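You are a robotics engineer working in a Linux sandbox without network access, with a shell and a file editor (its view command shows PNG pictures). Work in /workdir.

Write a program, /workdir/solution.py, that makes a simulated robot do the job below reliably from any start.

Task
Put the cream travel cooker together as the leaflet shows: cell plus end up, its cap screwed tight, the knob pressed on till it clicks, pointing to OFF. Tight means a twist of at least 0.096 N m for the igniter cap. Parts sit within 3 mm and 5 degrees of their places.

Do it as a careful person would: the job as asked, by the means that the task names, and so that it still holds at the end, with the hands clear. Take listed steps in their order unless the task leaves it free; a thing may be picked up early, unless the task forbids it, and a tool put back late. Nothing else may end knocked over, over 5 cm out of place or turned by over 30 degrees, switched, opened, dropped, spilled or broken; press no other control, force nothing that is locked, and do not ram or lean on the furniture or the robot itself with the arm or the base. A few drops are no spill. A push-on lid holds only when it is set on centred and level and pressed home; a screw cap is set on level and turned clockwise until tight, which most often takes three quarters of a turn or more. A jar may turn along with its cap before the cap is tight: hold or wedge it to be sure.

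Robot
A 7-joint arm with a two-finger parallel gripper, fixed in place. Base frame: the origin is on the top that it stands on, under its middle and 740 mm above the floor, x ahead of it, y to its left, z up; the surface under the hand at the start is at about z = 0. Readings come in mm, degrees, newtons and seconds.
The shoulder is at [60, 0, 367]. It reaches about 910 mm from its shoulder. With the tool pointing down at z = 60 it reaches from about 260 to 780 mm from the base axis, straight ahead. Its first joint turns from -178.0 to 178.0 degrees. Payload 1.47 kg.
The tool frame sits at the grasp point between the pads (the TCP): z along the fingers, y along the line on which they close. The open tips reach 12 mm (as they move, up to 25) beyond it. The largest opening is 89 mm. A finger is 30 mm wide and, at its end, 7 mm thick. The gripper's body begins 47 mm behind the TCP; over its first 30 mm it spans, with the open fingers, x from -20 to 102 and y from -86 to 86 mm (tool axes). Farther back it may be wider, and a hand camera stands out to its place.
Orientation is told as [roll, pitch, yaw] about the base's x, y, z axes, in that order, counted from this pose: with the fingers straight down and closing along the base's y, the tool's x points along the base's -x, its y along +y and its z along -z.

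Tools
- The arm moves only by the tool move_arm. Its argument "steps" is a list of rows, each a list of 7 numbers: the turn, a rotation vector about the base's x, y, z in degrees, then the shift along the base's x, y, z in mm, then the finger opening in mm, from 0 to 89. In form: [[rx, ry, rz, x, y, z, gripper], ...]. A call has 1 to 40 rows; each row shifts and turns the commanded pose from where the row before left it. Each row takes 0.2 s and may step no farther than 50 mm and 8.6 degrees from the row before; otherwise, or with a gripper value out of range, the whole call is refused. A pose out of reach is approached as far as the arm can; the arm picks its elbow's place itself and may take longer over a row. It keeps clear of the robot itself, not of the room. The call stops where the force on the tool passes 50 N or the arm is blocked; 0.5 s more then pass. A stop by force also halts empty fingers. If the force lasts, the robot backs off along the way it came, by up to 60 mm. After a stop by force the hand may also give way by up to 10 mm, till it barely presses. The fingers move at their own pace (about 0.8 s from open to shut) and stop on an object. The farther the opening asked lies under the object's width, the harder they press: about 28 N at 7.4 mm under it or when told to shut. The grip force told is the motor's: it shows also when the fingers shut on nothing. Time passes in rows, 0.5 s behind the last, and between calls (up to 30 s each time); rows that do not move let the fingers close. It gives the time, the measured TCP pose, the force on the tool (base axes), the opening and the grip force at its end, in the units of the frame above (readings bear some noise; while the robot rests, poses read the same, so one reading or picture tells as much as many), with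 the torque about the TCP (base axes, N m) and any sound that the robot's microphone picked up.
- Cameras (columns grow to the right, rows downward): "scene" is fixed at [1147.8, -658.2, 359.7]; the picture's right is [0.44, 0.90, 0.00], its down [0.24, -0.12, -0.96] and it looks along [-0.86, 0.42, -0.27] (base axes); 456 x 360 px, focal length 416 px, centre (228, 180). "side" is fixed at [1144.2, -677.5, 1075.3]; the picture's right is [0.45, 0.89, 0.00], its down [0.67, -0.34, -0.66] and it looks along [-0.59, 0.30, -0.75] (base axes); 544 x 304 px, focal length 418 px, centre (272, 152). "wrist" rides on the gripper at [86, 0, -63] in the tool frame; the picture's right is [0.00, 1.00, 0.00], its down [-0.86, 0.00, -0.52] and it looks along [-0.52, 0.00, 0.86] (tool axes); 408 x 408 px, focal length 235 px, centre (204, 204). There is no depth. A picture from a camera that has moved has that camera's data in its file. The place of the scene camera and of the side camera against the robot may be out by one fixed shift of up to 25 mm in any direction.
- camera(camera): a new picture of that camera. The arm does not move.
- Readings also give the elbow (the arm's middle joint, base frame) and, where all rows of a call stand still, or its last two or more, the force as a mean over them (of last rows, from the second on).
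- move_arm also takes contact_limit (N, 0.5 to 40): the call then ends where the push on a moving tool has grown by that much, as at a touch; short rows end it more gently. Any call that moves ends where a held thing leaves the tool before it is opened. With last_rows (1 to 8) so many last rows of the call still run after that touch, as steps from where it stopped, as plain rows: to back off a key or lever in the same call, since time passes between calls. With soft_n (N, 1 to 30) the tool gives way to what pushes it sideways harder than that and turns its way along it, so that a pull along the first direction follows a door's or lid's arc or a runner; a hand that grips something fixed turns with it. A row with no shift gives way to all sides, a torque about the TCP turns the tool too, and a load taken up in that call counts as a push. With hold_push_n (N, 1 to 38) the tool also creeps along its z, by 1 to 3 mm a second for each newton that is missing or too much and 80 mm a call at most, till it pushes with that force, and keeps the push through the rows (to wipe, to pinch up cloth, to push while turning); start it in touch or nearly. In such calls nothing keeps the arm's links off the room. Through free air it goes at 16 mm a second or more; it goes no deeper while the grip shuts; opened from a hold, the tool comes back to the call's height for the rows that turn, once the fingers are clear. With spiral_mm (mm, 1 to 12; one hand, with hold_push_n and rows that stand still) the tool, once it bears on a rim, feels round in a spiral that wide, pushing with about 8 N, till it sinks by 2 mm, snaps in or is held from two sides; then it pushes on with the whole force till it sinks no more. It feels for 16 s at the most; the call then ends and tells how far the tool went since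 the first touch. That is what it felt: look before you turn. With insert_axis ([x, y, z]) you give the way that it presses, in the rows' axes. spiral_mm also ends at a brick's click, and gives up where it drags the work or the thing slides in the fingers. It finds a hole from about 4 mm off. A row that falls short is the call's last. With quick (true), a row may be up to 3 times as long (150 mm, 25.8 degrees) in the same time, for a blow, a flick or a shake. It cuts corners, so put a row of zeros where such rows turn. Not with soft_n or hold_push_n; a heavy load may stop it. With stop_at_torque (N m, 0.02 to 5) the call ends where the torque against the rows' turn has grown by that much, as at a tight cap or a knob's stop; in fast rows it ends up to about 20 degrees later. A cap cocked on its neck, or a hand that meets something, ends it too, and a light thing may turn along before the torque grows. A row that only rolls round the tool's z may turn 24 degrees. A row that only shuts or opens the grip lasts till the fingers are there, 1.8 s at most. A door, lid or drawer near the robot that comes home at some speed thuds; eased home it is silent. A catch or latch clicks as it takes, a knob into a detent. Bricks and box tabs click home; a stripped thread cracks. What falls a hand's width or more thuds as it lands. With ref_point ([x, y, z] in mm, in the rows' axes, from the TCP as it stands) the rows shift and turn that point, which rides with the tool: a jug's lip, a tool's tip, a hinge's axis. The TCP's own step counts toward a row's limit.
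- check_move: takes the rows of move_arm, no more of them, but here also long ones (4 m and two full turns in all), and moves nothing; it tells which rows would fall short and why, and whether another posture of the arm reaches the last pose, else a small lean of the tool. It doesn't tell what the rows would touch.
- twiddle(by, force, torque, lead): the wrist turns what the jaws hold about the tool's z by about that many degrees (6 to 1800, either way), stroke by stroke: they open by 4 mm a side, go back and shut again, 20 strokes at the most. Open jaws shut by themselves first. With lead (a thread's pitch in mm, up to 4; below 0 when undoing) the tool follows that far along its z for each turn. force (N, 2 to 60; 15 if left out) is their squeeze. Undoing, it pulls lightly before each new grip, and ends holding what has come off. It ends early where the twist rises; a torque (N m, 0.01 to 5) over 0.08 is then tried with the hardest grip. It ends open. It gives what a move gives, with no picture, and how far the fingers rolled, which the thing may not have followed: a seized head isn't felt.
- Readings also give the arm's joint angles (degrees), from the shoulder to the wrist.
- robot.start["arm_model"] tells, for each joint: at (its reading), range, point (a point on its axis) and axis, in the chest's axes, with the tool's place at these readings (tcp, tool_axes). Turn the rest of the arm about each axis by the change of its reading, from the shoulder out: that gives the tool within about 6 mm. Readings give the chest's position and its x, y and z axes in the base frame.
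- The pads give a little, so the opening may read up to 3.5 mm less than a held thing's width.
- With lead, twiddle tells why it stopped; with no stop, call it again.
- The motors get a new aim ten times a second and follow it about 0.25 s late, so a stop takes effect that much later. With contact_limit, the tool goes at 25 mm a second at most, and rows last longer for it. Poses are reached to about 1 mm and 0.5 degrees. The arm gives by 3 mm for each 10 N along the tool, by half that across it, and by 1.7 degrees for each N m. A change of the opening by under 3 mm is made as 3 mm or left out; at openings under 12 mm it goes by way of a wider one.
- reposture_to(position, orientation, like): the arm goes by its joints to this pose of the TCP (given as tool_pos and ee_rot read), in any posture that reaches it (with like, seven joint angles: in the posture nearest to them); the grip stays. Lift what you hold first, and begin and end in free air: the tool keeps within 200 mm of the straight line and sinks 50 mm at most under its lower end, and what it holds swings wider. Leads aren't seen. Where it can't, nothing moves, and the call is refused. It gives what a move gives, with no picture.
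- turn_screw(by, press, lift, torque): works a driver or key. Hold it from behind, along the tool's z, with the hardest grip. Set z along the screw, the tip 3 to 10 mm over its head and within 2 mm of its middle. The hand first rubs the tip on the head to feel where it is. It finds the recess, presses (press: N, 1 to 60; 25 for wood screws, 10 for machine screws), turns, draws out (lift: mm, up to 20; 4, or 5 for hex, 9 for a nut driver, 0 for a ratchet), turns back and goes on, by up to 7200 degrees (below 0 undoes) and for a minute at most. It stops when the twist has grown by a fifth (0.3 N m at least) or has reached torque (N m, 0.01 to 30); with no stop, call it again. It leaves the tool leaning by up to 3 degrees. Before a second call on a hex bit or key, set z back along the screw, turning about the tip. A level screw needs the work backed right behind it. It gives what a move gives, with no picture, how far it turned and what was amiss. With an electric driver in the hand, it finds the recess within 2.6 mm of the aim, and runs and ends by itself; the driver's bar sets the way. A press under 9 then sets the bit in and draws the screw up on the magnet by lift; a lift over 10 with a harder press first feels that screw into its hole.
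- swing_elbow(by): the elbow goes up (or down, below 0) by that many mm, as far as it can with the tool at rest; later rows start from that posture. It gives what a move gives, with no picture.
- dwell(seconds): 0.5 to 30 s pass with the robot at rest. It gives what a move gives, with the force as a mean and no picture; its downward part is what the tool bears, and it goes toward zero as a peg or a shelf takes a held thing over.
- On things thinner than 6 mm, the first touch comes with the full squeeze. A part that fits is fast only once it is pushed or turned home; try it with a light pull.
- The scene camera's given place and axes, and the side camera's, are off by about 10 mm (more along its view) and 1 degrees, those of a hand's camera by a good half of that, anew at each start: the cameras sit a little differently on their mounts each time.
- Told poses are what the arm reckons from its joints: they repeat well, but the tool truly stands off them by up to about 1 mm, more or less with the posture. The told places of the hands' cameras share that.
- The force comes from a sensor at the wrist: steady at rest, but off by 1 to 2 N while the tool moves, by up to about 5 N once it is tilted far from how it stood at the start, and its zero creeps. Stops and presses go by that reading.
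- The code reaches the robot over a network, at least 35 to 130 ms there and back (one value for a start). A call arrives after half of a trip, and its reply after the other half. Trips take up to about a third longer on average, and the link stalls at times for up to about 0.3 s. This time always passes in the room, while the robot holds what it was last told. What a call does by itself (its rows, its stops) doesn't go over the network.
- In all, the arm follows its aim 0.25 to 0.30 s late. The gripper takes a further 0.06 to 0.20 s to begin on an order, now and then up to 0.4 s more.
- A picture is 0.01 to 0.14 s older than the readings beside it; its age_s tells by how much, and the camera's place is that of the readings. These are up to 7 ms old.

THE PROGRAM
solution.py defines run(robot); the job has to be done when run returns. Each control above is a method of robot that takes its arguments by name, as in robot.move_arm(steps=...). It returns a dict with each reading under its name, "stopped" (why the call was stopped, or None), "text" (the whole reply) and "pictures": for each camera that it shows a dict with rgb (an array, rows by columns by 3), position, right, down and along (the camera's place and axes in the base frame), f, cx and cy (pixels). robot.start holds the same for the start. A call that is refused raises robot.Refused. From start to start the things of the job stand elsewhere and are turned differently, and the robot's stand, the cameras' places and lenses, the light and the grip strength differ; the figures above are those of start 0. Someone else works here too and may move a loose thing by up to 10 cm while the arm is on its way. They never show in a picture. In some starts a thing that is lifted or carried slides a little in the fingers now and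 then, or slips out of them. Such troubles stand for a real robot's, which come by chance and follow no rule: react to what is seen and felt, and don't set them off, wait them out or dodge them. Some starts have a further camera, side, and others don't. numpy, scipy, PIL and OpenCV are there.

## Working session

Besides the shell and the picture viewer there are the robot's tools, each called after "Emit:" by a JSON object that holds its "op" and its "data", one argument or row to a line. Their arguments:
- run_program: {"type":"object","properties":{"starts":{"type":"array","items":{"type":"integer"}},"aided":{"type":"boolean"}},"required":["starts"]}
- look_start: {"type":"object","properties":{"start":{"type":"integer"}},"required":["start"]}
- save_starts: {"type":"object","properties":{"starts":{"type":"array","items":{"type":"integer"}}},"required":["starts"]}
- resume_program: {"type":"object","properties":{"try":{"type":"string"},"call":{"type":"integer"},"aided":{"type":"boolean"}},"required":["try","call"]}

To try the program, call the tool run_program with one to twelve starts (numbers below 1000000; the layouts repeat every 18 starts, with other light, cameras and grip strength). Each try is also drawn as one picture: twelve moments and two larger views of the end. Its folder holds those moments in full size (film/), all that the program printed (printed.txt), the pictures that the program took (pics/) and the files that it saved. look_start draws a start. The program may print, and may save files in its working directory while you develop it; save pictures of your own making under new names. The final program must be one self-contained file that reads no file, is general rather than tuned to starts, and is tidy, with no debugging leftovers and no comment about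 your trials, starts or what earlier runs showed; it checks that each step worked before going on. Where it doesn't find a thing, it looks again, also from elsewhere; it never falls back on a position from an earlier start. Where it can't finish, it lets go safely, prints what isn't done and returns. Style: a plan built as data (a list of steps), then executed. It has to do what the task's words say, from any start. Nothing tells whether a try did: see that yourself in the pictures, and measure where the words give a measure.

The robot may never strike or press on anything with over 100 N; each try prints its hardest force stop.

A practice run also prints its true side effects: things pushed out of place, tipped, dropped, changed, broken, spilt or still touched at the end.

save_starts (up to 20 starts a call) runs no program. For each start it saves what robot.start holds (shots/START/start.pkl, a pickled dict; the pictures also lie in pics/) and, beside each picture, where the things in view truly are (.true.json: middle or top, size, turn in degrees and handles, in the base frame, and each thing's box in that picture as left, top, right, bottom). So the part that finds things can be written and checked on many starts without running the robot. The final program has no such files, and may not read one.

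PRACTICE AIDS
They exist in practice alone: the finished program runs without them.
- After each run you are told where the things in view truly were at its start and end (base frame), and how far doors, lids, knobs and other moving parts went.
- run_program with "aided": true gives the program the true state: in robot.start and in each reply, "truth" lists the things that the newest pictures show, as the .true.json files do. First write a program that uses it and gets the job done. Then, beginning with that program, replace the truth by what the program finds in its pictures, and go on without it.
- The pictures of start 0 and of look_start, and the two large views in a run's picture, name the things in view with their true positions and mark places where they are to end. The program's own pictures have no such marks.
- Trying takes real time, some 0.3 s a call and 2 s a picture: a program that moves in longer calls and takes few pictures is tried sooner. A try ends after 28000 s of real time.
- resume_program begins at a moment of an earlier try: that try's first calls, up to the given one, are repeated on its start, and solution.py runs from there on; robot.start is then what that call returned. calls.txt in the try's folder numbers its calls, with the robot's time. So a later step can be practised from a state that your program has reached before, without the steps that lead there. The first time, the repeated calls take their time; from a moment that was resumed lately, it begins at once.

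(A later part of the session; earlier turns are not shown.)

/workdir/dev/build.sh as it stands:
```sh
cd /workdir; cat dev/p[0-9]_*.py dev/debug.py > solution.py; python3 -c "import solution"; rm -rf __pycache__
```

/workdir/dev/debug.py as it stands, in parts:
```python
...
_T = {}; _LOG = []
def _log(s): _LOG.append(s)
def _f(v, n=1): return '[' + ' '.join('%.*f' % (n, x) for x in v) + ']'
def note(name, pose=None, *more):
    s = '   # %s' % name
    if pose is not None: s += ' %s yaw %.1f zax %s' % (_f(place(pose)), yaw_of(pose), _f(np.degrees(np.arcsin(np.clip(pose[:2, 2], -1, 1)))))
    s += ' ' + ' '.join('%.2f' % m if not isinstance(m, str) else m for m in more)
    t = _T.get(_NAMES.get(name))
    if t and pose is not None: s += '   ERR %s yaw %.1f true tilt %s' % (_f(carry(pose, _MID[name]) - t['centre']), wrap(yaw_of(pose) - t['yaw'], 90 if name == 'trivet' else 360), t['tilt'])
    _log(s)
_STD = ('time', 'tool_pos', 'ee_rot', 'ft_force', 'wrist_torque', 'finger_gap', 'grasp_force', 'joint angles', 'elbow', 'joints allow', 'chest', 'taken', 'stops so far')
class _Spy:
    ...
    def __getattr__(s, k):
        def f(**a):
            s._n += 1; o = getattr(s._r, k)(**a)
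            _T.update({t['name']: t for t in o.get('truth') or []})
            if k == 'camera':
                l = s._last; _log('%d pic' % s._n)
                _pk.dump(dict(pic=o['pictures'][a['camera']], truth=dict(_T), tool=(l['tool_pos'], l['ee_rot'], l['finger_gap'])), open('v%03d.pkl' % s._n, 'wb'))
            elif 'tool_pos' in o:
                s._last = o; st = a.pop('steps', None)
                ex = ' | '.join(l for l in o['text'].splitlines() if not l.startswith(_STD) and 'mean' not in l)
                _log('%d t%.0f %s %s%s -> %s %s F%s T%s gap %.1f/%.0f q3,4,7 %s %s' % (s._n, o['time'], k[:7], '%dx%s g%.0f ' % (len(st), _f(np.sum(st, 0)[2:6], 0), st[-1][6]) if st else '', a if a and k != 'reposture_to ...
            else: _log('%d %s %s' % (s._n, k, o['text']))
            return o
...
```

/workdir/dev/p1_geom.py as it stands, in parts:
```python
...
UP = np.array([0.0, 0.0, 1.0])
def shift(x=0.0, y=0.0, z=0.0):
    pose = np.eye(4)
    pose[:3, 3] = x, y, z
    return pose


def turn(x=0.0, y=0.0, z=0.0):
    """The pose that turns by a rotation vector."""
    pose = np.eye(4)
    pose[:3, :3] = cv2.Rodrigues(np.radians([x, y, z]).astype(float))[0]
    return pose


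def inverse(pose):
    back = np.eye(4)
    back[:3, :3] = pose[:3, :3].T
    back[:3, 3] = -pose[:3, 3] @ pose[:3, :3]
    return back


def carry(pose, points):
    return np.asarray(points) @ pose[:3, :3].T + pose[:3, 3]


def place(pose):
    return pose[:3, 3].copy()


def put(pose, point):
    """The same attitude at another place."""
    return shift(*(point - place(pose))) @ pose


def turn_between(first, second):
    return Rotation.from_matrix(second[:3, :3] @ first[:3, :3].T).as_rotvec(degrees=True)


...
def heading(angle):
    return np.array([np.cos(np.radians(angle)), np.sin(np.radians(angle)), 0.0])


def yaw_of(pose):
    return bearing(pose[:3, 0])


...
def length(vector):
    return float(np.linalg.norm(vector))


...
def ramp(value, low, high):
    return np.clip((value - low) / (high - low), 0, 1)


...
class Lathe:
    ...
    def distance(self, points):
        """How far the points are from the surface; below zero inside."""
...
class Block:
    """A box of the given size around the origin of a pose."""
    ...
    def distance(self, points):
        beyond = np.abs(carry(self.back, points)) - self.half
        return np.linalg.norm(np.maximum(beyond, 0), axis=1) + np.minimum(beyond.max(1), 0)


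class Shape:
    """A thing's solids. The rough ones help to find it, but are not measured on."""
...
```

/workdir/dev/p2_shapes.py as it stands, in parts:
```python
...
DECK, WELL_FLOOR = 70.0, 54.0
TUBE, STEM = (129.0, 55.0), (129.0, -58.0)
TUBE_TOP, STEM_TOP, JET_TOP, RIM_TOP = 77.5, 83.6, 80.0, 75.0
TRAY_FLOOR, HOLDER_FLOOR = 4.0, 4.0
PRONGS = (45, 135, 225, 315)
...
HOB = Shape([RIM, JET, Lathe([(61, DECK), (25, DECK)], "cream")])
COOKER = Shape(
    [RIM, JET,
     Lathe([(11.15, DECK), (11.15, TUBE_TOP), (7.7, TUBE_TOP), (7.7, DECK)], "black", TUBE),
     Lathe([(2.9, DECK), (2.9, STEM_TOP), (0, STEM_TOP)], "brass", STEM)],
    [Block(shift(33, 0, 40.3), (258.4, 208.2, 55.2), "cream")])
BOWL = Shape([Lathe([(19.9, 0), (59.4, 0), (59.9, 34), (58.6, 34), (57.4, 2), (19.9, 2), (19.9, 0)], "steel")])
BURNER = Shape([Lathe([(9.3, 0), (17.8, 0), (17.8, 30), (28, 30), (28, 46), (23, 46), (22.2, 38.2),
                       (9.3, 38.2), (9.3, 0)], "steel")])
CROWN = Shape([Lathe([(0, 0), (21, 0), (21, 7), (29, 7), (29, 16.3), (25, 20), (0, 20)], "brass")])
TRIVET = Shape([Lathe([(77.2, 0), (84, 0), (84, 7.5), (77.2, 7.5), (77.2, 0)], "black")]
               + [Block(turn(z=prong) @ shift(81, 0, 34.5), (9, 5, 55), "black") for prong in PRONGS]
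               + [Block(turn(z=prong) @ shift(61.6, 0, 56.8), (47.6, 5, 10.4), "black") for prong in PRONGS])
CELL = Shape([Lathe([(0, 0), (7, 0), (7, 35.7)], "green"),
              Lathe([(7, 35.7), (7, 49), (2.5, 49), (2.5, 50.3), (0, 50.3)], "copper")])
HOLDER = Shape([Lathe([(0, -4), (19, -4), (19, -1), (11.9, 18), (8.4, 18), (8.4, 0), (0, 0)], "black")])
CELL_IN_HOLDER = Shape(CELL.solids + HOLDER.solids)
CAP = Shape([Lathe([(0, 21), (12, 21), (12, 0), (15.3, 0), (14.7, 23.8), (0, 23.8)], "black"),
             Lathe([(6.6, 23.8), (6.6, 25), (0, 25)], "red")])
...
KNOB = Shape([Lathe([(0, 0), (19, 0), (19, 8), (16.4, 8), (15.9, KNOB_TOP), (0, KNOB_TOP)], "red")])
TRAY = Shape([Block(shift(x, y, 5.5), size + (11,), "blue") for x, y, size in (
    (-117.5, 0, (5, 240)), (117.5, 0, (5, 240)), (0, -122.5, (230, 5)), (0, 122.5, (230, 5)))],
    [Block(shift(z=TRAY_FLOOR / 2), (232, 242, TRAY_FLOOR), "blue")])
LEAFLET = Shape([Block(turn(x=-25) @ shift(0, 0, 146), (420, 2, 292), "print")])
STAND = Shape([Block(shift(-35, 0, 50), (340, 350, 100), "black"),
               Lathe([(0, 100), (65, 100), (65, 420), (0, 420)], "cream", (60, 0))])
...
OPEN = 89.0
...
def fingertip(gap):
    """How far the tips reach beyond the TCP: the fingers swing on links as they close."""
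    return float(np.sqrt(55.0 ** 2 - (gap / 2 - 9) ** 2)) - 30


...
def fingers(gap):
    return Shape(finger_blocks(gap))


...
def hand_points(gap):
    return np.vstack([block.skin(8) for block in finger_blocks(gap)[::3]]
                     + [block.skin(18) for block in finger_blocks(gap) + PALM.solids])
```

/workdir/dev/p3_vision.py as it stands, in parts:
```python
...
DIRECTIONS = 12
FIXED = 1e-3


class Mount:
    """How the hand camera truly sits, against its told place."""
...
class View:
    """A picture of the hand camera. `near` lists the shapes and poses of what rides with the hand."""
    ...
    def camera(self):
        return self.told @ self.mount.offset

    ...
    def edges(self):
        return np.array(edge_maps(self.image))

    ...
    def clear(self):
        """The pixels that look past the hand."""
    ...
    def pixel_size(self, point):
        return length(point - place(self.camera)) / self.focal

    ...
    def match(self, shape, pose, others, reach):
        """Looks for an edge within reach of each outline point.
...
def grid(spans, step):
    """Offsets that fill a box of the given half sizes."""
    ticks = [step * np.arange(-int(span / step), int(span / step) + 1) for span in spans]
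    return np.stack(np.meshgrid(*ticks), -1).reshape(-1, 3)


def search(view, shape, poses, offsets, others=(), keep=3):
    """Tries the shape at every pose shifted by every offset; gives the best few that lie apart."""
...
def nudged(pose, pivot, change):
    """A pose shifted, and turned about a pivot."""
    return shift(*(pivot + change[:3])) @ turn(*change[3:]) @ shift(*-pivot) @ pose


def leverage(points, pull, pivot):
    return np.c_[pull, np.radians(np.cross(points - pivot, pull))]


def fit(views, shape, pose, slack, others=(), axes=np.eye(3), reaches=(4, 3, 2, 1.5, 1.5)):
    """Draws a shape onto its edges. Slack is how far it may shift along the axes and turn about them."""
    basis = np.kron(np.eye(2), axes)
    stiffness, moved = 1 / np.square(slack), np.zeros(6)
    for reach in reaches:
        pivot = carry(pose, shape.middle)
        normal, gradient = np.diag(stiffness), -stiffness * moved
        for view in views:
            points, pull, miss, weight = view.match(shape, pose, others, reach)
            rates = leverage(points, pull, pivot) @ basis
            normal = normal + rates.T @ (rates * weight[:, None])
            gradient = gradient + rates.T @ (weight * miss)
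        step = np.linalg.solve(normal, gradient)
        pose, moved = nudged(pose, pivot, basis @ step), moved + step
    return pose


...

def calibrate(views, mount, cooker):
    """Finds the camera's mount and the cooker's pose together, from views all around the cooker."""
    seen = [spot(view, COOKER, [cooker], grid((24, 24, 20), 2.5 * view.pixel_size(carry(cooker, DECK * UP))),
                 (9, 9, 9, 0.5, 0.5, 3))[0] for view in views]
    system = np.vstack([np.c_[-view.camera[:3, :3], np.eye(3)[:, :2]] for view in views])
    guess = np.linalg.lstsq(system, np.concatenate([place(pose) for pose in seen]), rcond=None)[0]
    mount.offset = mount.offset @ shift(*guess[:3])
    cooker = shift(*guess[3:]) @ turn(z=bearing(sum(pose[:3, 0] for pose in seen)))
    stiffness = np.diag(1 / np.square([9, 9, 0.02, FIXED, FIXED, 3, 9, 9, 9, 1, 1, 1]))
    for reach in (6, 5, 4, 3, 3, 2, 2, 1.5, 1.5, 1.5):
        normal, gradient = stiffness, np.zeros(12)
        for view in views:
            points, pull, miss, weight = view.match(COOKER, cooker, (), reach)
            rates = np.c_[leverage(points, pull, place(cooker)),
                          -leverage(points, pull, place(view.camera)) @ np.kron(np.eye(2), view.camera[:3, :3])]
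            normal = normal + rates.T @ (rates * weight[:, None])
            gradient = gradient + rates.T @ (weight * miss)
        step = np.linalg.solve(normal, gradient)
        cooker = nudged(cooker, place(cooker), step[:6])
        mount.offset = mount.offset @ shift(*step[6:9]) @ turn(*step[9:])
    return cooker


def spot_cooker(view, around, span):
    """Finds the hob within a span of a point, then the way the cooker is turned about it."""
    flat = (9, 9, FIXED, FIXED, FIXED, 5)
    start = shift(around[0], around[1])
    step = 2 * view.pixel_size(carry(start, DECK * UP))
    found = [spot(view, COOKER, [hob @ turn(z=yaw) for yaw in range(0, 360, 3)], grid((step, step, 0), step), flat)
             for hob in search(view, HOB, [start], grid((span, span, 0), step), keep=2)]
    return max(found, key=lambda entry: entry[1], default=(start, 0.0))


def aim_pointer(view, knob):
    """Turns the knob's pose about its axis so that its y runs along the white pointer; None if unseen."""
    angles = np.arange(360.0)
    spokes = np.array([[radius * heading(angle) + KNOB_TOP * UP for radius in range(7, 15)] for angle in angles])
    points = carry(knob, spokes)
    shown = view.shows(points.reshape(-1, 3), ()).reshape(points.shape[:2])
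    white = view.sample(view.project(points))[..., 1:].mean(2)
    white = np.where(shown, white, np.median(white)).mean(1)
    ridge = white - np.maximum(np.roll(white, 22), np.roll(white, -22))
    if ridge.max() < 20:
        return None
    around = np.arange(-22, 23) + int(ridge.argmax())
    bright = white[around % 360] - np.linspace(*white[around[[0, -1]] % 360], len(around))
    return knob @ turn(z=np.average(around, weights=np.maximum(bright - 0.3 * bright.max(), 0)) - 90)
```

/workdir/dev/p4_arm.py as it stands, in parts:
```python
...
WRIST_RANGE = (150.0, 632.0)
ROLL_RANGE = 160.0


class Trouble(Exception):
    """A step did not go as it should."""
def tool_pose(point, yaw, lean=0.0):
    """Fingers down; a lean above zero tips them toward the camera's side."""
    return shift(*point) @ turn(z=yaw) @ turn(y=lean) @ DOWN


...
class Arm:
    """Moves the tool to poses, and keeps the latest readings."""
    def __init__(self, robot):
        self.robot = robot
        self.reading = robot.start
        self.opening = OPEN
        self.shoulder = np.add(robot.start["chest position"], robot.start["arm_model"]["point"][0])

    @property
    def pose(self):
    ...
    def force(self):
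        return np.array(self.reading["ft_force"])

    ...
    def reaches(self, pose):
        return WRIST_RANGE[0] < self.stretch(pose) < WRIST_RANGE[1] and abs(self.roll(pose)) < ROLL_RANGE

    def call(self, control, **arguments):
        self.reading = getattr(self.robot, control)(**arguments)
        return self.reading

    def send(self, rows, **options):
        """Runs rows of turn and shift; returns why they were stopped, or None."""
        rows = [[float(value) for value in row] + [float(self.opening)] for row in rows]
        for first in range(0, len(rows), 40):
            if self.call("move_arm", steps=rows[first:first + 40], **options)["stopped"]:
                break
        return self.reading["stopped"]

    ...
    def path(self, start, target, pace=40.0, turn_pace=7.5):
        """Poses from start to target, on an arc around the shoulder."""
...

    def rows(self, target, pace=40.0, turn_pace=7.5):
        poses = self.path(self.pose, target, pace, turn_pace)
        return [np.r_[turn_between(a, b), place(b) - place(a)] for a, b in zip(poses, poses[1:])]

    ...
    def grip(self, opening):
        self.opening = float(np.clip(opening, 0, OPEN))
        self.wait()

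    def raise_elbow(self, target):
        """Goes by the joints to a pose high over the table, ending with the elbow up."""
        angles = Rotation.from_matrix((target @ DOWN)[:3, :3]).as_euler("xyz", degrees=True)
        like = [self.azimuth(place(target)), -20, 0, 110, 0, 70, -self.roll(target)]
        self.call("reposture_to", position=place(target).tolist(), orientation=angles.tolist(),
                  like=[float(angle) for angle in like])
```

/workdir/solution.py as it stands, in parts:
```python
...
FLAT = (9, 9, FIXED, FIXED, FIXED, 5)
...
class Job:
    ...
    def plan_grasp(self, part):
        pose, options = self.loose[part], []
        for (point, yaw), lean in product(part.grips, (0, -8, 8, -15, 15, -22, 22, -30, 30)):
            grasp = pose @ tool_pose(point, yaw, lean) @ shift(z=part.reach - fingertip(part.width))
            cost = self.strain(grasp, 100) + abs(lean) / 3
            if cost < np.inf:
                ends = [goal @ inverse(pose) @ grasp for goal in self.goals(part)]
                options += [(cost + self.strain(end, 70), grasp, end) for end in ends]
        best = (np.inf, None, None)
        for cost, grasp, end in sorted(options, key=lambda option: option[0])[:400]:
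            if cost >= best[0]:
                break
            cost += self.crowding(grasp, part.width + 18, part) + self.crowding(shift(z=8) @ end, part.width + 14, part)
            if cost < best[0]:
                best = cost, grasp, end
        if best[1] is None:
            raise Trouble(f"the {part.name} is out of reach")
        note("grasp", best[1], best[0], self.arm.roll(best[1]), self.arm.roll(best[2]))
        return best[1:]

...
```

View /tmp/m.png

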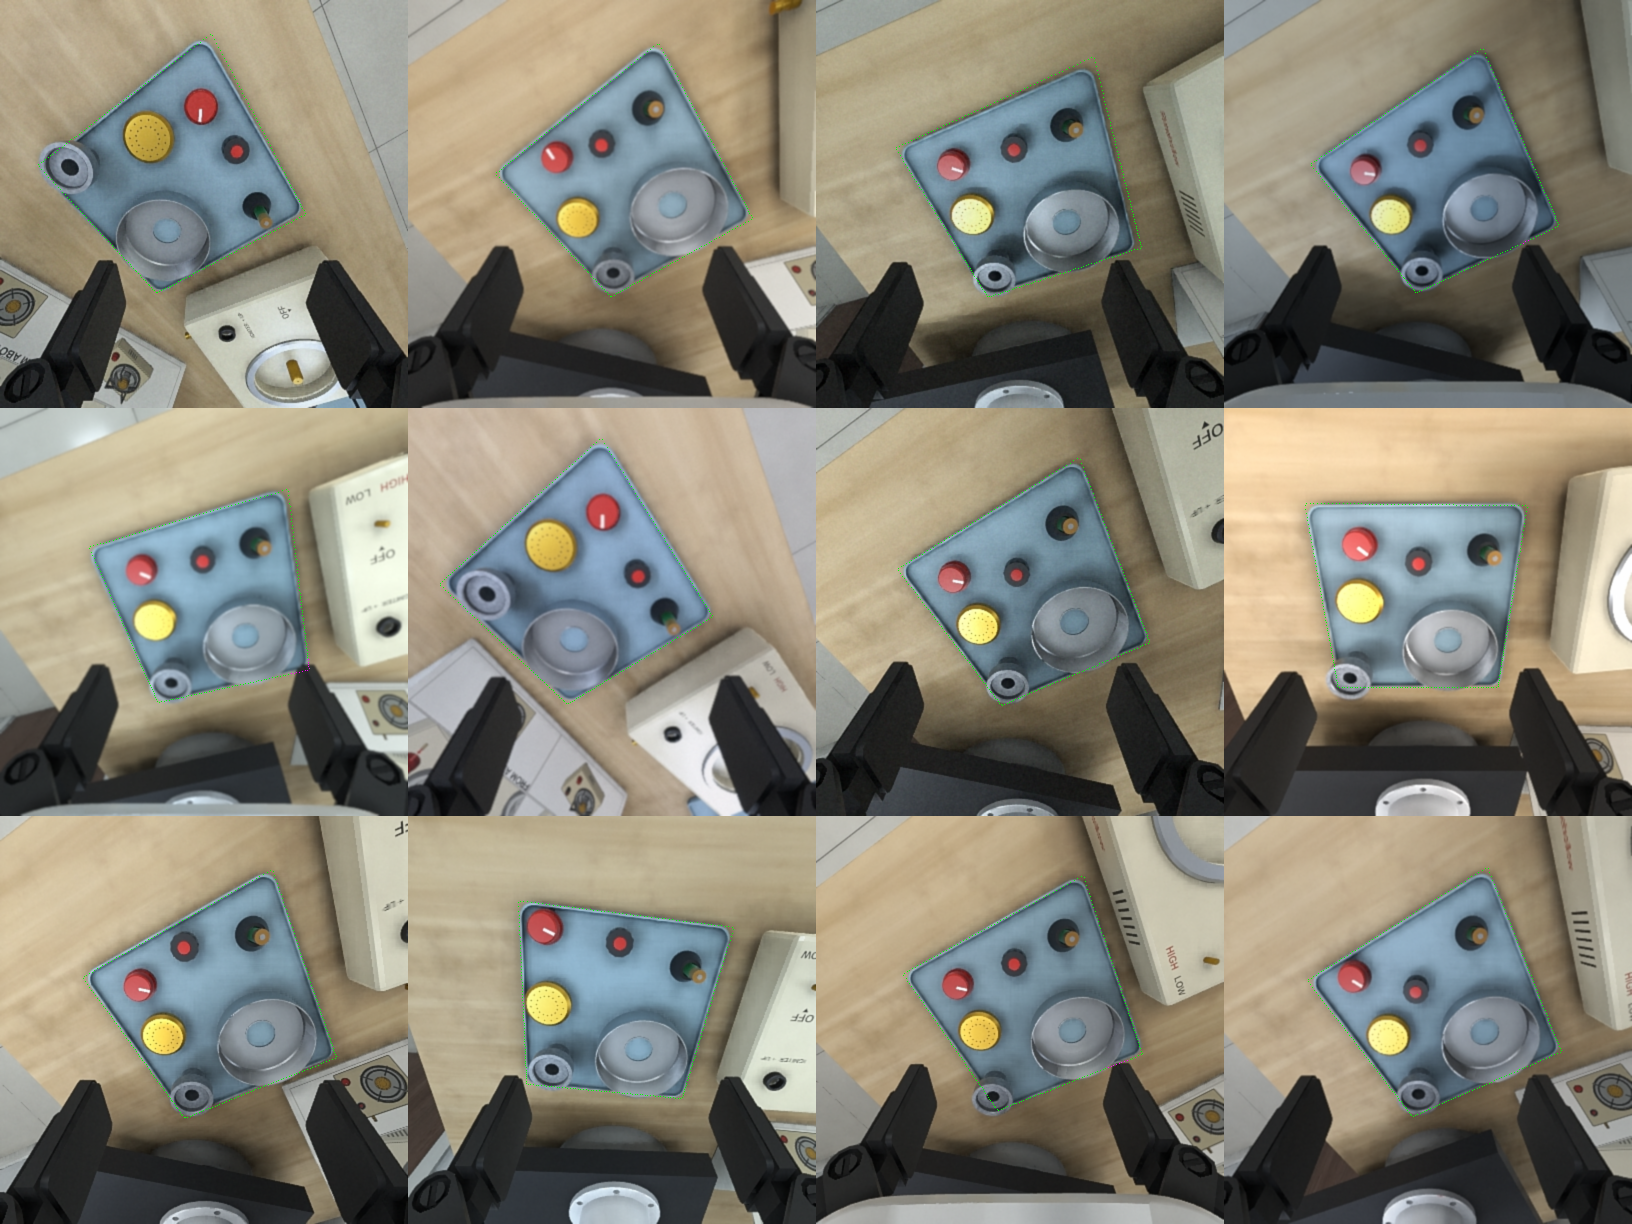

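```bash
cd /workdir && cp -r dev /tmp/dev_bak1 && python3 - <<'E'
s=open('dev/p2_shapes.py').read()
a=s.index('TRAY = Shape'); b=s.index('LEAFLET = Shape')
s=s[:a]+'''TRAY = Shape([Block(shift(z=7.5), (245, 245, 7), "blue")])
TRAY_RIM = Shape([Block(turn(z=side) @ shift(119, 0, 5.5), (12, 250, 11), "blue") for side in range(0, 360, 90)])
'''+s[b:]
open('dev/p2_shapes.py','w').write(s)

s=open('dev/p3_vision.py').read()
a=s.index('def fit('); b=s.index('def calibrate(')
s=s[:a]+'''def fit(views, shape, pose, slack, others=(), frame=None, reaches=(4, 3, 2, 1.5, 1.5)):
    """Draws a shape onto its edges. Slack is how far it may shift along a frame's axes and turn about them."""
    frame = shift(*carry(pose, shape.middle)) if frame is None else frame
    basis, pivot = np.kron(np.eye(2), frame[:3, :3]), place(frame)
    stiffness, moved = 1 / np.square(slack), np.zeros(6)
    for reach in reaches:
        normal, gradient = np.diag(stiffness), -stiffness * moved
        for view in views:
            points, pull, miss, weight = view.match(shape, pose, others, reach)
            rates = leverage(points, pull, pivot) @ basis
            normal = normal + rates.T @ (rates * weight[:, None])
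            gradient = gradient + rates.T @ (weight * miss)
        step = np.linalg.solve(normal, gradient)
        pose, moved = nudged(pose, pivot, basis @ step), moved + step
    return pose


def best_fit(views, shape, poses, slack, others=(), **options):
    """Fits from each of the poses; gives the result that the views bear out best, and its likeness."""
    fitted = [fit(views, shape, pose, slack, others, **options) for pose in poses]
    return max(((pose, np.mean([view.likeness(shape, pose, others) for view in views])) for pose in fitted),
               key=lambda entry: entry[1], default=(np.eye(4), 0.0))


def spot(view, shape, poses, span, others=(), keep=3):
    """Searches within a span of the poses, on their level; gives the best pose and its likeness."""
    offsets = grid((span, span, 0), 2 * view.pixel_size(carry(poses[0], shape.middle)))
    return best_fit([view], shape, search(view, shape, poses, offsets, others, keep), FLAT, others)


def spun(pose, yaws):
    return [pose @ turn(z=yaw) for yaw in yaws]


'''+s[b:]
s=s.replace('''    seen = [spot(view, COOKER, [cooker], grid((24, 24, 20), 2.5 * view.pixel_size(carry(cooker, DECK * UP))),
                 (9, 9, 9, 0.5, 0.5, 3))[0] for view in views]
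''','''    seen = []
    for view in views:
        offsets = grid((24, 24, 20), 2.5 * view.pixel_size(carry(cooker, DECK * UP)))
        seen.append(best_fit([view], COOKER, search(view, COOKER, [cooker], offsets), (9, 9, 9, 0.5, 0.5, 3))[0])
''')
a=s.index('def spot_cooker('); b=s.index('def aim_pointer(')
s=s[:a]+'''def spot_cooker(view, around, span):
    """Finds the hob within a span of a point, then the way the cooker is turned about it."""
    start = shift(around[0], around[1])
    step = 2 * view.pixel_size(carry(start, DECK * UP))
    found = [spot(view, COOKER, spun(hob, range(0, 360, 3)), 1.8 * step)
             for hob in search(view, HOB, [start], grid((span, span, 0), step), keep=2)]
    return max(found, key=lambda entry: entry[1], default=(start, 0.0))


'''+s[b:]
s=s.replace('FIXED = 1e-3\n','FIXED = 1e-3\nFLAT = (9, 9, FIXED, FIXED, FIXED, 5)\n')
open('dev/p3_vision.py','w').write(s)

s=open('dev/p4_arm.py').read()
s=s.replace('''        self.opening = OPEN
''','''        self.opening = OPEN
        self.sounds = []
        self.aim, self.free_moves = self.pose, 0
''')
s=s.replace('''        return np.array(self.reading["ft_force"])''','''        return np.array(self.reading.get("mean force", self.reading["ft_force"]))''')
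s=s.replace('''(**arguments)
        return''','''(**arguments)
        self.sounds.append(str(self.reading.get("heard", "")))
        return''')
a=s.index('    def rows('); b=s.index('    def raise_elbow(')
s=s[:a]+'''    def take_stock(self):
        """After a touch, the pose that the motors aim at has to be learnt anew."""
        self.aim, self.free_moves = self.pose, 0

    def go(self, target, pace, **options):
        """Heads for a pose; returns why it was stopped, or None."""
        poses = self.path(self.aim, target, pace)
        rows = [np.r_[turn_between(a, b), place(b) - place(a)] for a, b in zip(poses, poses[1:])]
        stopped = self.send(rows + [STILL] * 2, **options)
        miss = np.r_[place(self.pose) - place(target), turn_between(target, self.pose)]
        if stopped or length(miss[:3]) > 2.5:
            self.take_stock()
            return stopped or ("a pose was out of reach" if length(miss[:3]) > 20 else None)
        self.free_moves += 1
        self.aim = nudged(target, place(target), miss / min(self.free_moves, 3))
        return None

    def move(self, target, pace=30.0):
        """Goes to a pose through free air."""
        stopped = self.go(target, pace)
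        if stopped:
            raise Trouble(stopped)

    def touches(self, target, pace, limit):
        """Creeps toward a pose; tells whether something was met on the way."""
        return bool(self.go(target, pace, contact_limit=limit))

    def feel_in(self):
        """Bears down lightly and circles until the held thing sinks into its seat."""
        self.send([STILL] * 5, hold_push_n=6, spiral_mm=4, insert_axis=[0, 0, -1])
        self.take_stock()

    def wait(self):
        self.send([STILL] * 3)

    def grip(self, opening):
        self.opening = float(np.clip(opening, 0, OPEN))
        self.wait()

'''+s[b:]
s=s.rstrip()+'\n        self.wait()\n        self.take_stock()\n\n\n'
s=s.replace('ROLL_RANGE = 160.0\n','ROLL_RANGE = 160.0\nSTILL = np.zeros(6)\n')
open('dev/p4_arm.py','w').write(s)
E
cat > dev/p5_job.py <<'E'
# ---------------------------------------------------------------- the parts

@dataclass(frozen=True, eq=False)
class Part:
    name: str
    shape: Shape
    seat: tuple             # where its foot comes to rest when set on, in the cooker's frame
    entry: float            # the height of its foot when it first meets the cooker
    grips: tuple            # in its own frame: the point between the fingertips, and the tool's yaw
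    width: float            # between the pads
    period: float = 0.0     # the turn after which it looks the same; zero if it is round
    sinks: float = 0.0      # how much lower it sits once it is fastened
    feel: bool = True       # whether it is held squarely enough to be felt into its seat


def around_axis(*heights):
    return tuple((height * UP, yaw) for height in heights for yaw in range(0, 360, 10))


SPILL_BOWL = Part("bowl", BOWL, (0, 0, WELL_FLOOR), JET_TOP, width=4, feel=False, grips=tuple(
    (59 * heading(at) + 22.5 * UP, at + side) for at in range(0, 360, 15) for side in (-90, 90)))
GAS_BURNER = Part("burner", BURNER, (0, 0, WELL_FLOOR), JET_TOP, around_axis(24), 56)
FLAME_CROWN = Part("crown", CROWN, (0, 0, 93), 100, around_axis(4), 58)
PAN_TRIVET = Part("trivet", TRIVET, (0, 0, DECK), RIM_TOP, width=48, period=90, feel=False, grips=tuple(
    (61.6 * heading(at) + 45.5 * UP, at + side) for at in PRONGS for side in (-90, 90)))
IGNITER_CELL = Part("cell", CELL, (*TUBE, 40), TUBE_TOP, around_axis(35), 14)
IGNITER_CAP = Part("cap", CAP, (*TUBE, 74), 90.5, around_axis(10), 31, sinks=4)
GAS_KNOB = Part("knob", KNOB, (*STEM, 73), STEM_TOP, around_axis(10), 32, period=360, sinks=1)
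PARTS = (SPILL_BOWL, GAS_BURNER, FLAME_CROWN, PAN_TRIVET, IGNITER_CELL, IGNITER_CAP, GAS_KNOB)

STANDING = (9, 9, 1.5, FIXED, FIXED, 5)
IN_HAND = (1, 0.3, 3, 0.5, 5, 1)
SEEN = 0.3


class Job:
    def __init__(self, robot):
        self.robot, self.arm, self.mount = robot, Arm(robot), Mount()
        self.cooker = None
        self.loose, self.seated, self.scenery = {}, {}, {"stand": (STAND, np.eye(4))}
        self.held = self.hold = self.goal = None

    def look(self):
        near = [(fingers(round(self.arm.gap)), self.arm.pose)]
        return View(self.robot.camera(camera="wrist")["pictures"]["wrist"], self.mount, near)

    def things(self, but=None):
        found = list(self.scenery.values()) + [(COOKER, self.cooker)] * (self.cooker is not None)
        found += [(part.shape, pose) for part, pose in self.loose.items()]
        found += [(part.shape, self.cooker @ pose) for part, pose in self.seated.items()]
        return [(shape, pose) for shape, pose in found if but is None or shape.solids[0] not in but.solids]

    def room(self, points, but=None):
        least = 40.0
        for shape, pose in self.things(but):
            local = carry(inverse(pose), points)
            local = local[np.linalg.norm(local - shape.middle, axis=1) < shape.radius + least]
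            if len(local):
                least = min(least, shape.distance(local).min())
        return least

    def travel(self, target):
        arm, start = self.arm, self.arm.aim
        body = hand_points(round(max(arm.gap, arm.opening)))
        if self.held:
            body = np.vstack([body, carry(self.hold, self.held.shape.cloud[::3])])
        for height in np.arange(max(start[2, 3], target[2, 3]), 700, 15):
            ends = [shift(z=height - pose[2, 3]) @ pose for pose in (start, target)]
            if height > 400 or all(self.room(carry(pose, body)) > 20 for pose in arm.path(*ends, 25, 15)):
                break
        if height - start[2, 3] > 1:
            arm.move(ends[0], 20)
        arm.move(ends[1])
        if height - target[2, 3] > 1:
            arm.move(target, 20)

    def overhead(self, azimuth, radius):
        pose = tool_pose((0, 0, 0), azimuth + 180, 31)
        eye = self.arm.shoulder * [1, 1, 0] + radius * heading(azimuth) + 600 * UP
        return put(pose, eye - carry(pose, (86, 0, -63)))

    def above(self, point, height):
        azimuth = self.arm.azimuth(point)
        radius = np.clip(length((point - self.arm.shoulder)[:2]) + 40, 300, 620)
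        return tool_pose(self.arm.shoulder * [1, 1, 0] + radius * heading(azimuth) + height * UP, azimuth + 180)

    def find_cooker(self):
        arm = self.arm
        ahead = arm.azimuth(self.robot.start["tool_pos"])
        self.mount.offset, self.cooker = np.eye(4), None
        arm.move(shift(z=420 - arm.pose[2, 3]) @ arm.pose)
        arm.raise_elbow(self.overhead(ahead, 480))
        for aside in (0, -45, -90, 45, 90):
            arm.move(self.overhead(ahead + aside, 480))
            view = self.look()
            cooker, likeness = spot_cooker(view, place(view.camera), 450)
            note("cooker", cooker, likeness)
            if likeness > SEEN:
                break
        else:
            raise Trouble("the cooker is nowhere to be seen")
        middle, views = carry(cooker, COOKER.middle * [1, 1, 0]), []
        azimuth = arm.azimuth(middle)
        for out, height, roll in ((70, 290, 0), (0, 150, -45), (0, 150, -135), (0, 150, 45), (0, 150, 135), (-70, 290, 90)):
            arm.move(tool_pose(middle + out * heading(azimuth) + height * UP, azimuth + 180 + roll))
            views.append(self.look())
        cooker = calibrate(views, self.mount, cooker)
        note("cooker", cooker, *[view.likeness(COOKER, cooker) for view in views]); note("mount", self.mount.offset)
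        if min(view.likeness(COOKER, cooker) for view in views) < 0.4:
            raise Trouble("the views of the cooker do not agree")
        self.cooker = cooker

    def survey(self):
        arm, views = self.arm, []
        for aside in (40, 0, -40):
            self.travel(self.overhead(arm.azimuth(place(self.cooker)) + aside, 480))
            views.append(self.look())

        def in_views(shape, level, yaws):
            poses = []
            for view in views:
                start = shift(*place(view.camera)[:2], level)
                step = (2 if len(yaws) < 30 else 4.5) * view.pixel_size(place(start))
                poses += search(view, shape, spun(start, yaws), grid((380, 380, 0), step), self.things(STAND))
            return best_fit(views, shape, poses, FLAT, self.things(STAND), reaches=(6, 4, 3, 2, 2))

        leaflet, likeness = in_views(LEAFLET, 0, range(0, 360, 6))
        note("leaflet", leaflet, likeness)
        if likeness > SEEN:
            self.scenery["leaflet"] = LEAFLET, leaflet
        for part, yaws in ((SPILL_BOWL, [0]), (PAN_TRIVET, range(0, 90, 5))):
            self.loose[part], likeness = in_views(part.shape, TRAY_FLOOR, yaws)
            note(part.name, self.loose[part], likeness)
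        bowl = place(self.loose[SPILL_BOWL])
        self.travel(self.above(bowl, 250))
        view = self.look()
        for part in (SPILL_BOWL, GAS_BURNER, FLAME_CROWN, IGNITER_CELL, GAS_KNOB, IGNITER_CAP):
            shape = self.guise(part)
            self.loose[part], q = spot(view, shape, [shift(*bowl[:2], 8 if part is IGNITER_CELL else 4)], 220, self.things(shape))
            note(part.name, self.loose[part], q)
        self.scenery["holder"] = HOLDER, self.loose[IGNITER_CELL]
        tray, likeness = spot(view, TRAY, spun(shift(*bowl[:2]), range(0, 90, 3)), 100, self.things())
        note("tray", tray, likeness)
        self.scenery["tray"] = TRAY_RIM, tray

    def guise(self, part):
        return CELL_IN_HOLDER if part is IGNITER_CELL else part.shape

    def goals(self, part):
        return spun(shift(*part.seat), np.arange(0, 360, part.period or 15))

    def strain(self, pose, rise):
        if not (self.arm.reaches(pose) and self.arm.reaches(shift(z=rise) @ pose)):
            return np.inf
        return (self.arm.roll(pose) / 90) ** 2

    def crowding(self, pose, gap, part):
        points = carry(pose, hand_points(round(gap)))
        return 20 * float(ramp(self.room(points, self.guise(part)), 12, -4)) ** 2

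    def plan_grasp(self, part):
        pose, options = self.loose[part], []
        for (point, yaw), lean in product(part.grips, (0, -8, 8, -15, 15, -22, 22, -30, 30)):
            corner = 15 * abs(np.sin(np.radians(lean))) * UP
            grasp = pose @ tool_pose(point + corner, yaw, lean) @ shift(z=-fingertip(part.width))
            cost = self.strain(grasp, 100) + abs(lean) / 3
            if cost < np.inf:
                ends = [(self.cooker @ goal @ inverse(pose) @ grasp, goal) for goal in self.goals(part)]
                options += [(cost + self.strain(end, 70), grasp, end, goal) for end, goal in ends]
        best = (np.inf, None, None)
        for cost, grasp, end, goal in sorted(options, key=lambda option: option[0])[:600]:
            if cost >= best[0]:
                break
            cost += self.crowding(grasp, part.width + 18, part) + self.crowding(shift(z=14) @ end, part.width + 10, part)
            if cost < best[0]:
                best = cost, grasp, goal
        if best[1] is None:
            raise Trouble(f"the {part.name} is out of reach")
        note("grasp", best[1], best[0], self.arm.roll(best[1]))
        self.goal = best[2]
        return best[1]

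    def sight(self, part, view):
        """Finds a loose part anew near where it was; gives how far off it is."""
        before, shape = self.loose[part], self.guise(part)
        for span, swing in ((8, 0), (130, 45)):
            yaws = range(-swing, swing + 1, 5) if part is PAN_TRIVET else [0]
            seen, likeness = spot(view, shape, spun(before, yaws), span, self.things(shape))
            note(part.name, seen, likeness)
            if likeness > SEEN:
                self.loose[part] = self.turned(part, view, seen, before)
                if part is IGNITER_CELL:
                    self.scenery["holder"] = HOLDER, seen
                return length(place(seen) - place(before))
        raise Trouble(f"the {part.name} is not where it was")

    def turned(self, part, view, seen, before):
        """Settles the turn of a fitted pose about its axis, which the outline of a round thing leaves open."""
        if part is PAN_TRIVET:
            return seen
        seen = seen @ turn(z=yaw_of(inverse(seen) @ before))
        aimed = aim_pointer(view, seen) if part is GAS_KNOB else None
        return seen if aimed is None else aimed

    def pick(self, part):
        arm, views = self.arm, []
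        if self.held is part:
            return
        arm.opening = OPEN
        for rise in (95, 50):
            grasp = self.plan_grasp(part)
            self.travel(shift(z=rise) @ grasp)
            views.append(self.look())
            before = self.loose[part]
            if self.sight(part, views[-1]) > (30 if rise > 50 else 3):
                raise Trouble(f"the {part.name} has moved")
        pose = self.turned(part, views[1], fit(views, self.guise(part), self.loose[part], STANDING), before)
        note(part.name, pose)
        self.loose[part], grasp = pose, pose @ inverse(before) @ grasp
        arm.grip(part.width + 18)
        if arm.touches(grasp, 5, 5):
            raise Trouble(f"the fingers met something beside the {part.name}")
        if self.sight(part, self.look()) > 2.5:
            raise Trouble(f"the {part.name} has moved")
        arm.grip(0)
        if abs(arm.gap - part.width) > 3.5:
            raise Trouble(f"the fingers did not close on the {part.name}")
        view = self.look()
        pose = self.turned(part, view, fit([view], self.guise(part), self.loose.pop(part), FLAT), pose)
        self.held, self.hold = part, inverse(arm.pose) @ pose
        note("hold", self.hold, view.likeness(part.shape, pose)); note(part.name, pose)
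        arm.move(shift(z=35) @ arm.aim, 8)
        self.track(self.look())

    def track(self, view):
        """Follows the held part as it slides or swings between the pads."""
        tool, part = self.arm.pose, self.held
        if self.arm.gap < part.width - 3.5:
            raise Trouble(f"the {part.name} has left the fingers")
        pads, before = tool @ shift(z=fingertip(part.width) - 6), tool @ self.hold
        swung = [pads @ turn(y=swing) @ inverse(pads) @ before for swing in range(-24, 25, 3)]
        offsets = (grid((5, 0, 10), 1.25) + 5 * UP) @ tool[:3, :3].T
        others = self.things(part.shape)
        seen, likeness = best_fit([view], part.shape, [before] + search(view, part.shape, swung, offsets, others),
                                  IN_HAND, others, frame=pads)
        if likeness > 0.25:
            self.hold = inverse(tool) @ self.turned(part, view, seen, before)
        note("hold", self.hold, likeness); note(part.name, tool @ self.hold)

    def sight_cooker(self, view):
        for span, swing in ((5, 0), (130, 45)):
            held = [(self.held.shape, self.arm.pose @ self.hold)] if self.held else []
            others = held + (self.things(COOKER) if not swing else [])
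            poses = spun(self.cooker, range(-swing, swing + 1, 3))
            seen, likeness = spot(view, COOKER, poses, span, others)
            note("cooker", seen, likeness)
            if likeness > SEEN:
                self.cooker = seen
                return
        raise Trouble("the cooker is not where it was")

    def over_seat(self, rise):
        return shift(z=rise) @ self.cooker @ self.goal @ inverse(self.hold)

    def proud(self):
        return (self.arm.pose @ self.hold)[2, 3] - self.held.seat[2]

    def seat(self, part):
        arm, lead = self.arm, part.entry - part.seat[2]
        arm.sounds.clear()
        self.travel(self.over_seat(lead + 35))
        for rise in (8, 4):
            view = self.look()
            self.track(view)
            self.sight_cooker(view)
            arm.move(self.over_seat(lead + rise), 10)
        arm.touches(self.over_seat(-4), 1.5, 3)
        note("proud", arm.pose @ self.hold, self.proud())
        if self.proud() > 1.5 and part.feel:
            arm.feel_in()
            note("proud", arm.pose @ self.hold, self.proud())
        if self.proud() > 4.5:
            raise Trouble(f"the {part.name} does not go into its seat")

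    def screw(self, part):
        arm = self.arm
        axis = carry(arm.pose @ self.hold, 16 * UP)
        arm.move(shift(z=1) @ arm.aim)
        self.let_go(part)
        arm.move(tool_pose((*axis[:2], part.seat[2] + 9 + fingertip(part.width)), arm.azimuth(axis) + 210))
        for _ in range(2):
            stopped = arm.call("twiddle", by=900, force=20, torque=0.2, lead=2)["stopped"]
            arm.take_stock()
            if stopped:
                break
        if "torque asked" not in str(stopped):
            raise Trouble("the cap did not get tight")

    def press(self, part):
        arm, pushed = self.arm, np.zeros(3)
        for _ in range(30):
            if any("snap" in sound or "click" in sound for sound in arm.sounds) or arm.force[2] > 43:
                break
            step = np.r_[np.clip(arm.force[:2] / 8, -1, 1), -1.5]
            pushed += step
            if arm.send([np.r_[0, 0, 0, step], STILL, STILL]):
                break
        note("pushed", None, *pushed)
        while arm.force[2] > 4:
            arm.send([np.r_[0, 0, 0, arm.force[:2] / 8, min(arm.force[2] / 3, 4)], STILL, STILL])
        arm.take_stock()
        if not any("snap" in sound or "click" in sound for sound in arm.sounds):
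            raise Trouble("the knob did not click")

    def let_go(self, part):
        self.arm.grip(part.width + 12)
        self.held, self.seated[part] = None, self.goal @ shift(z=-part.sinks)

    def release(self, part):
        self.let_go(part)
        self.arm.move(shift(z=55) @ self.arm.pose, 10)
        self.arm.grip(OPEN)

    def inspect(self, part):
        view = self.look()
        self.sight_cooker(view)
        due = self.cooker @ self.seated[part]
        seen, likeness = best_fit([view], part.shape, [due], (1, 1, 3, 3, 3, 3), self.things(part.shape))
        seen = self.turned(part, view, seen, due)
        note(part.name, seen, likeness); note("seated", inverse(due) @ seen)
        if likeness < 0.2:
            raise Trouble(f"the {part.name} does not sit in its place")

    def recover(self):
        arm = self.arm
        if self.held and arm.gap < self.held.width - 3.5:
            part, self.held = self.held, None
            self.look()
            arm.grip(OPEN)
            p = place(arm.pose)
            self.look()
            self.travel(self.above(p, 250)); self.look(); note(part.name, arm.pose)
            self.travel(self.above(p, 170) @ turn(z=70)); self.look(); note(part.name, arm.pose)
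            raise SystemError("dropped")
        if not self.held and arm.opening == 0:
            arm.grip(arm.gap + 14)
        arm.move(shift(z=40) @ arm.pose, 10)


PLAN = [
    ("find the cooker", (), (Job.find_cooker,)),
    ("find the parts", (), (Job.survey,)),
    ("bowl", (SPILL_BOWL,), (Job.pick, Job.seat, Job.release, Job.inspect)),
    ("burner", (GAS_BURNER,), (Job.pick, Job.seat, Job.release, Job.inspect)),
    ("crown", (FLAME_CROWN,), (Job.pick, Job.seat, Job.release, Job.inspect)),
    ("trivet", (PAN_TRIVET,), (Job.pick, Job.seat, Job.release, Job.inspect)),
    ("cell", (IGNITER_CELL,), (Job.pick, Job.seat, Job.release, Job.inspect)),
    ("cap", (IGNITER_CAP,), (Job.pick, Job.seat, Job.screw, Job.release, Job.inspect)),
    ("knob", (GAS_KNOB,), (Job.pick, Job.seat, Job.press, Job.release, Job.inspect)),
]


def run(robot):
    job = Job(robot)
    for title, arguments, actions in PLAN:
        for _ in range(4):
            try:
                for action in actions:
                    note("== " + title, None, action.__name__)
                    action(job, *arguments)
                break
            except Trouble as trouble:
                note("TROUBLE", None, str(trouble)); print(title, trouble)
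                try:
                    job.recover()
                except SystemError:
                    return
        else:
            return
E
python3 - <<'E'
s=open('/workdir/dev/debug.py').read()
s=s.replace("q3,4,7 %s %s'","q %s el%.0f %s'").replace("[[2, 3, 6]], 0), (","[[2, 3, 6]], 0), o['elbow'][2], (")
s=s.replace("ex = ' | '.join(l for l in o['text'].splitlines() if not l.startswith(_STD) and 'mean' not in l)","ex = ' | '.join(l for l in o['text'].splitlines() if not l.startswith(_STD) and not l.startswith('mean'))")
s=s.replace("def _log(s): _LOG.append(s)","def _log(s): _LOG.append(s.replace(\"the force on the tool changed by as much as was asked; the commanded pose now lies on the row's line, as far along as the tool got\", 'TOUCH').replace('move_ar ', ''))")
open('/workdir/dev/debug.py','w').write(s)
E
sh dev/build.sh
```

```text
(no output)
```

Emit:
{"op": "run_program", "data": {
  "starts": [0,1,2],
  "aided": true
}}

```text
start 0: the program crashed; ended at 78 s after 28 calls; force stops 0; side effects: none; picture: runs/013_start0/film.png
truly, at the start (base frame, mm): cream travel cooker middle [316.0, -312.0, 42.0], turned -7.0 degrees; steel spill bowl middle [561.0, -279.0, 21.0], turned 1.0 degrees; grey burner middle [697.0, -256.0, 27.0], turned -130.0 degrees; brass flame crown middle [674.0, -341.0, 14.0], turned 1.0 degrees; black trivet middle [8.0, -337.0, 35.0], turned 27.0 degrees; igniter cell middle [524.0, -402.0, 33.0], turned 1.0 degrees; igniter cap middle [606.0, -416.0, 16.0], turned 91.0 degrees; red gas knob middle [667.0, -409.0, 15.0], turned 51.0 degrees; cooker leaflet middle [493.0, 10.0, 133.0], turned 14.0 degrees; second draining tray middle [602.0, -326.0, 6.0], turned 1.0 degrees
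truly, at the end (base frame, mm): cream travel cooker middle [316.0, -312.0, 42.0], turned -7.0 degrees; steel spill bowl middle [561.0, -279.0, 21.0], turned 1.0 degrees; grey burner middle [697.0, -256.0, 27.0], turned -130.0 degrees; brass flame crown middle [674.0, -341.0, 14.0], turned 1.0 degrees; black trivet middle [8.0, -337.0, 35.0], turned 27.0 degrees; igniter cell middle [524.0, -402.0, 33.0], turned 1.0 degrees; igniter cap middle [606.0, -416.0, 16.0], turned 91.0 degrees; red gas knob middle [667.0, -409.0, 15.0], turned 51.0 degrees
find the parts a pose was out of reach
Traceback (most recent call last):
  File "solution.py", line 1113, in run
    action(job, *arguments)
    ~~~~~~^^^^^^^^^^^^^^^^^
  File "solution.py", line 878, in survey
    self.travel(self.above(bowl, 250))
    ~~~~~~~~~~~^^^^^^^^^^^^^^^^^^^^^^^
  File "solution.py", line 816, in travel
    arm.move(ends[1])
    ~~~~~~~~^^^^^^^^^
  File "solution.py", line 716, in move
    raise Trouble(stopped)
<run_path>.Trouble: a pose was out of reach

During handling of the above exception, another exception occurred:

Traceback (most recent call last):
  File "solution.py", line 1160, in run
    try: _run(_Spy(robot))
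         ~~~~^^^^^^^^^^^^^
  File "solution.py", line 1118, in run
    job.recover()
    ~~~~~~~~~~~^^
  File "solution.py", line 1090, in recover
    arm.move(shift(z=40) @ arm.pose, 10)
    ~~~~~~~~^^^^^^^^^^^^^^^^^^^^^^^^^^^^
  File "solution.py", line 716, in move
    raise Trouble(stopped)
<run_path>.Trouble: a pose was out of reach

start 1: the program ran to its end; ended at 439 s after 219 calls; force stops 0; side effects: none; picture: runs/013_start1/film.png
truly, at the start (base frame, mm): cream travel cooker middle [581.0, -112.0, 42.0], turned 35.0 degrees; steel spill bowl middle [366.0, 17.0, 21.0], turned 145.0 degrees; grey burner middle [259.0, 66.0, 27.0], turned 145.0 degrees; brass flame crown middle [311.0, 133.0, 14.0], turned 145.0 degrees; black trivet middle [801.0, -305.0, 35.0], turned 157.0 degrees; igniter cell middle [468.0, 96.0, 33.0], turned 145.0 degrees; igniter cap middle [414.0, 134.0, 16.0], turned 145.0 degrees; red gas knob middle [379.0, 181.0, 15.0], turned -40.0 degrees; cell holder middle [468.0, 96.0, 15.0], turned 145.0 degrees; second draining tray middle [361.0, 80.0, 6.0], turned 145.0 degrees
truly, at the end (base frame, mm): cream travel cooker middle [582.0, -112.0, 42.0], turned 35.0 degrees; steel spill bowl middle [561.0, -139.0, 71.0], turned 120.0 degrees; grey burner middle [562.0, -140.0, 77.0], turned 105.0 degrees; brass flame crown middle [562.0, -140.0, 103.0], turned 135.0 degrees; black trivet middle [561.0, -140.0, 101.0], turned 125.0 degrees; igniter cap middle [634.0, -21.0, 82.0], turned 63.0 degrees; red gas knob middle [700.0, -113.0, 83.0], turned 36.0 degrees; first draining tray middle [801.0, -305.0, 6.0], turned 145.0 degrees; cell holder middle [468.0, 96.0, 15.0], turned 145.0 degrees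; cooker leaflet middle [350.0, -339.0, 133.0], turned 127.0 degrees; second draining tray middle [361.0, 80.0, 6.0], turned 145.0 degrees

start 2: the program ran to its end; ended at 568 s after 256 calls; force stops 0; side effects: none; picture: runs/013_start2/film.png
truly, at the start (base frame, mm): cream travel cooker middle [380.0, -388.0, 42.0], turned -170.0 degrees; steel spill bowl middle [274.0, -142.0, 21.0], turned 93.0 degrees; grey burner middle [246.0, -28.0, 27.0], turned 93.0 degrees; brass flame crown middle [331.0, -26.0, 14.0], turned 93.0 degrees; black trivet middle [354.0, -701.0, 35.0], turned 106.0 degrees; igniter cell middle [399.0, -173.0, 33.0], turned 93.0 degrees; igniter cap middle [395.0, -107.0, 16.0], turned 93.0 degrees; red gas knob middle [399.0, -30.0, 15.0], turned 143.0 degrees; cell holder middle [399.0, -173.0, 15.0], turned 93.0 degrees; second draining tray middle [320.0, -99.0, 6.0], turned 93.0 degrees; cooker leaflet middle [46.0, -485.0, 133.0], turned 90.0 degrees
truly, at the end (base frame, mm): cream travel cooker middle [380.0, -388.0, 42.0], turned -170.0 degrees; steel spill bowl middle [410.0, -372.0, 71.0], turned 89.0 degrees; grey burner middle [411.0, -372.0, 77.0], turned 59.0 degrees; brass flame crown middle [411.0, -372.0, 103.0], turned 104.0 degrees; black trivet middle [411.0, -372.0, 101.0], turned 100.0 degrees; igniter cell middle [294.0, -448.0, 65.0], turned 77.0 degrees; igniter cap middle [293.0, -449.0, 82.0], turned 29.0 degrees; red gas knob middle [273.0, -338.0, 83.0], turned -157.0 degrees; cell holder middle [399.0, -173.0, 15.0], turned 93.0 degrees; cooker leaflet middle [46.0, -485.0, 133.0], turned 90.0 degrees; second draining tray middle [320.0, -99.0, 6.0], turned 93.0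 degrees; first draining tray middle [354.0, -701.0, 6.0], turned 94.0 degrees
bowl the fingers met something beside the bowl
bowl the bowl has moved
cell the cell does not go into its seat
cell the cell does not go into its seat
cell the cell does not go into its seat
```

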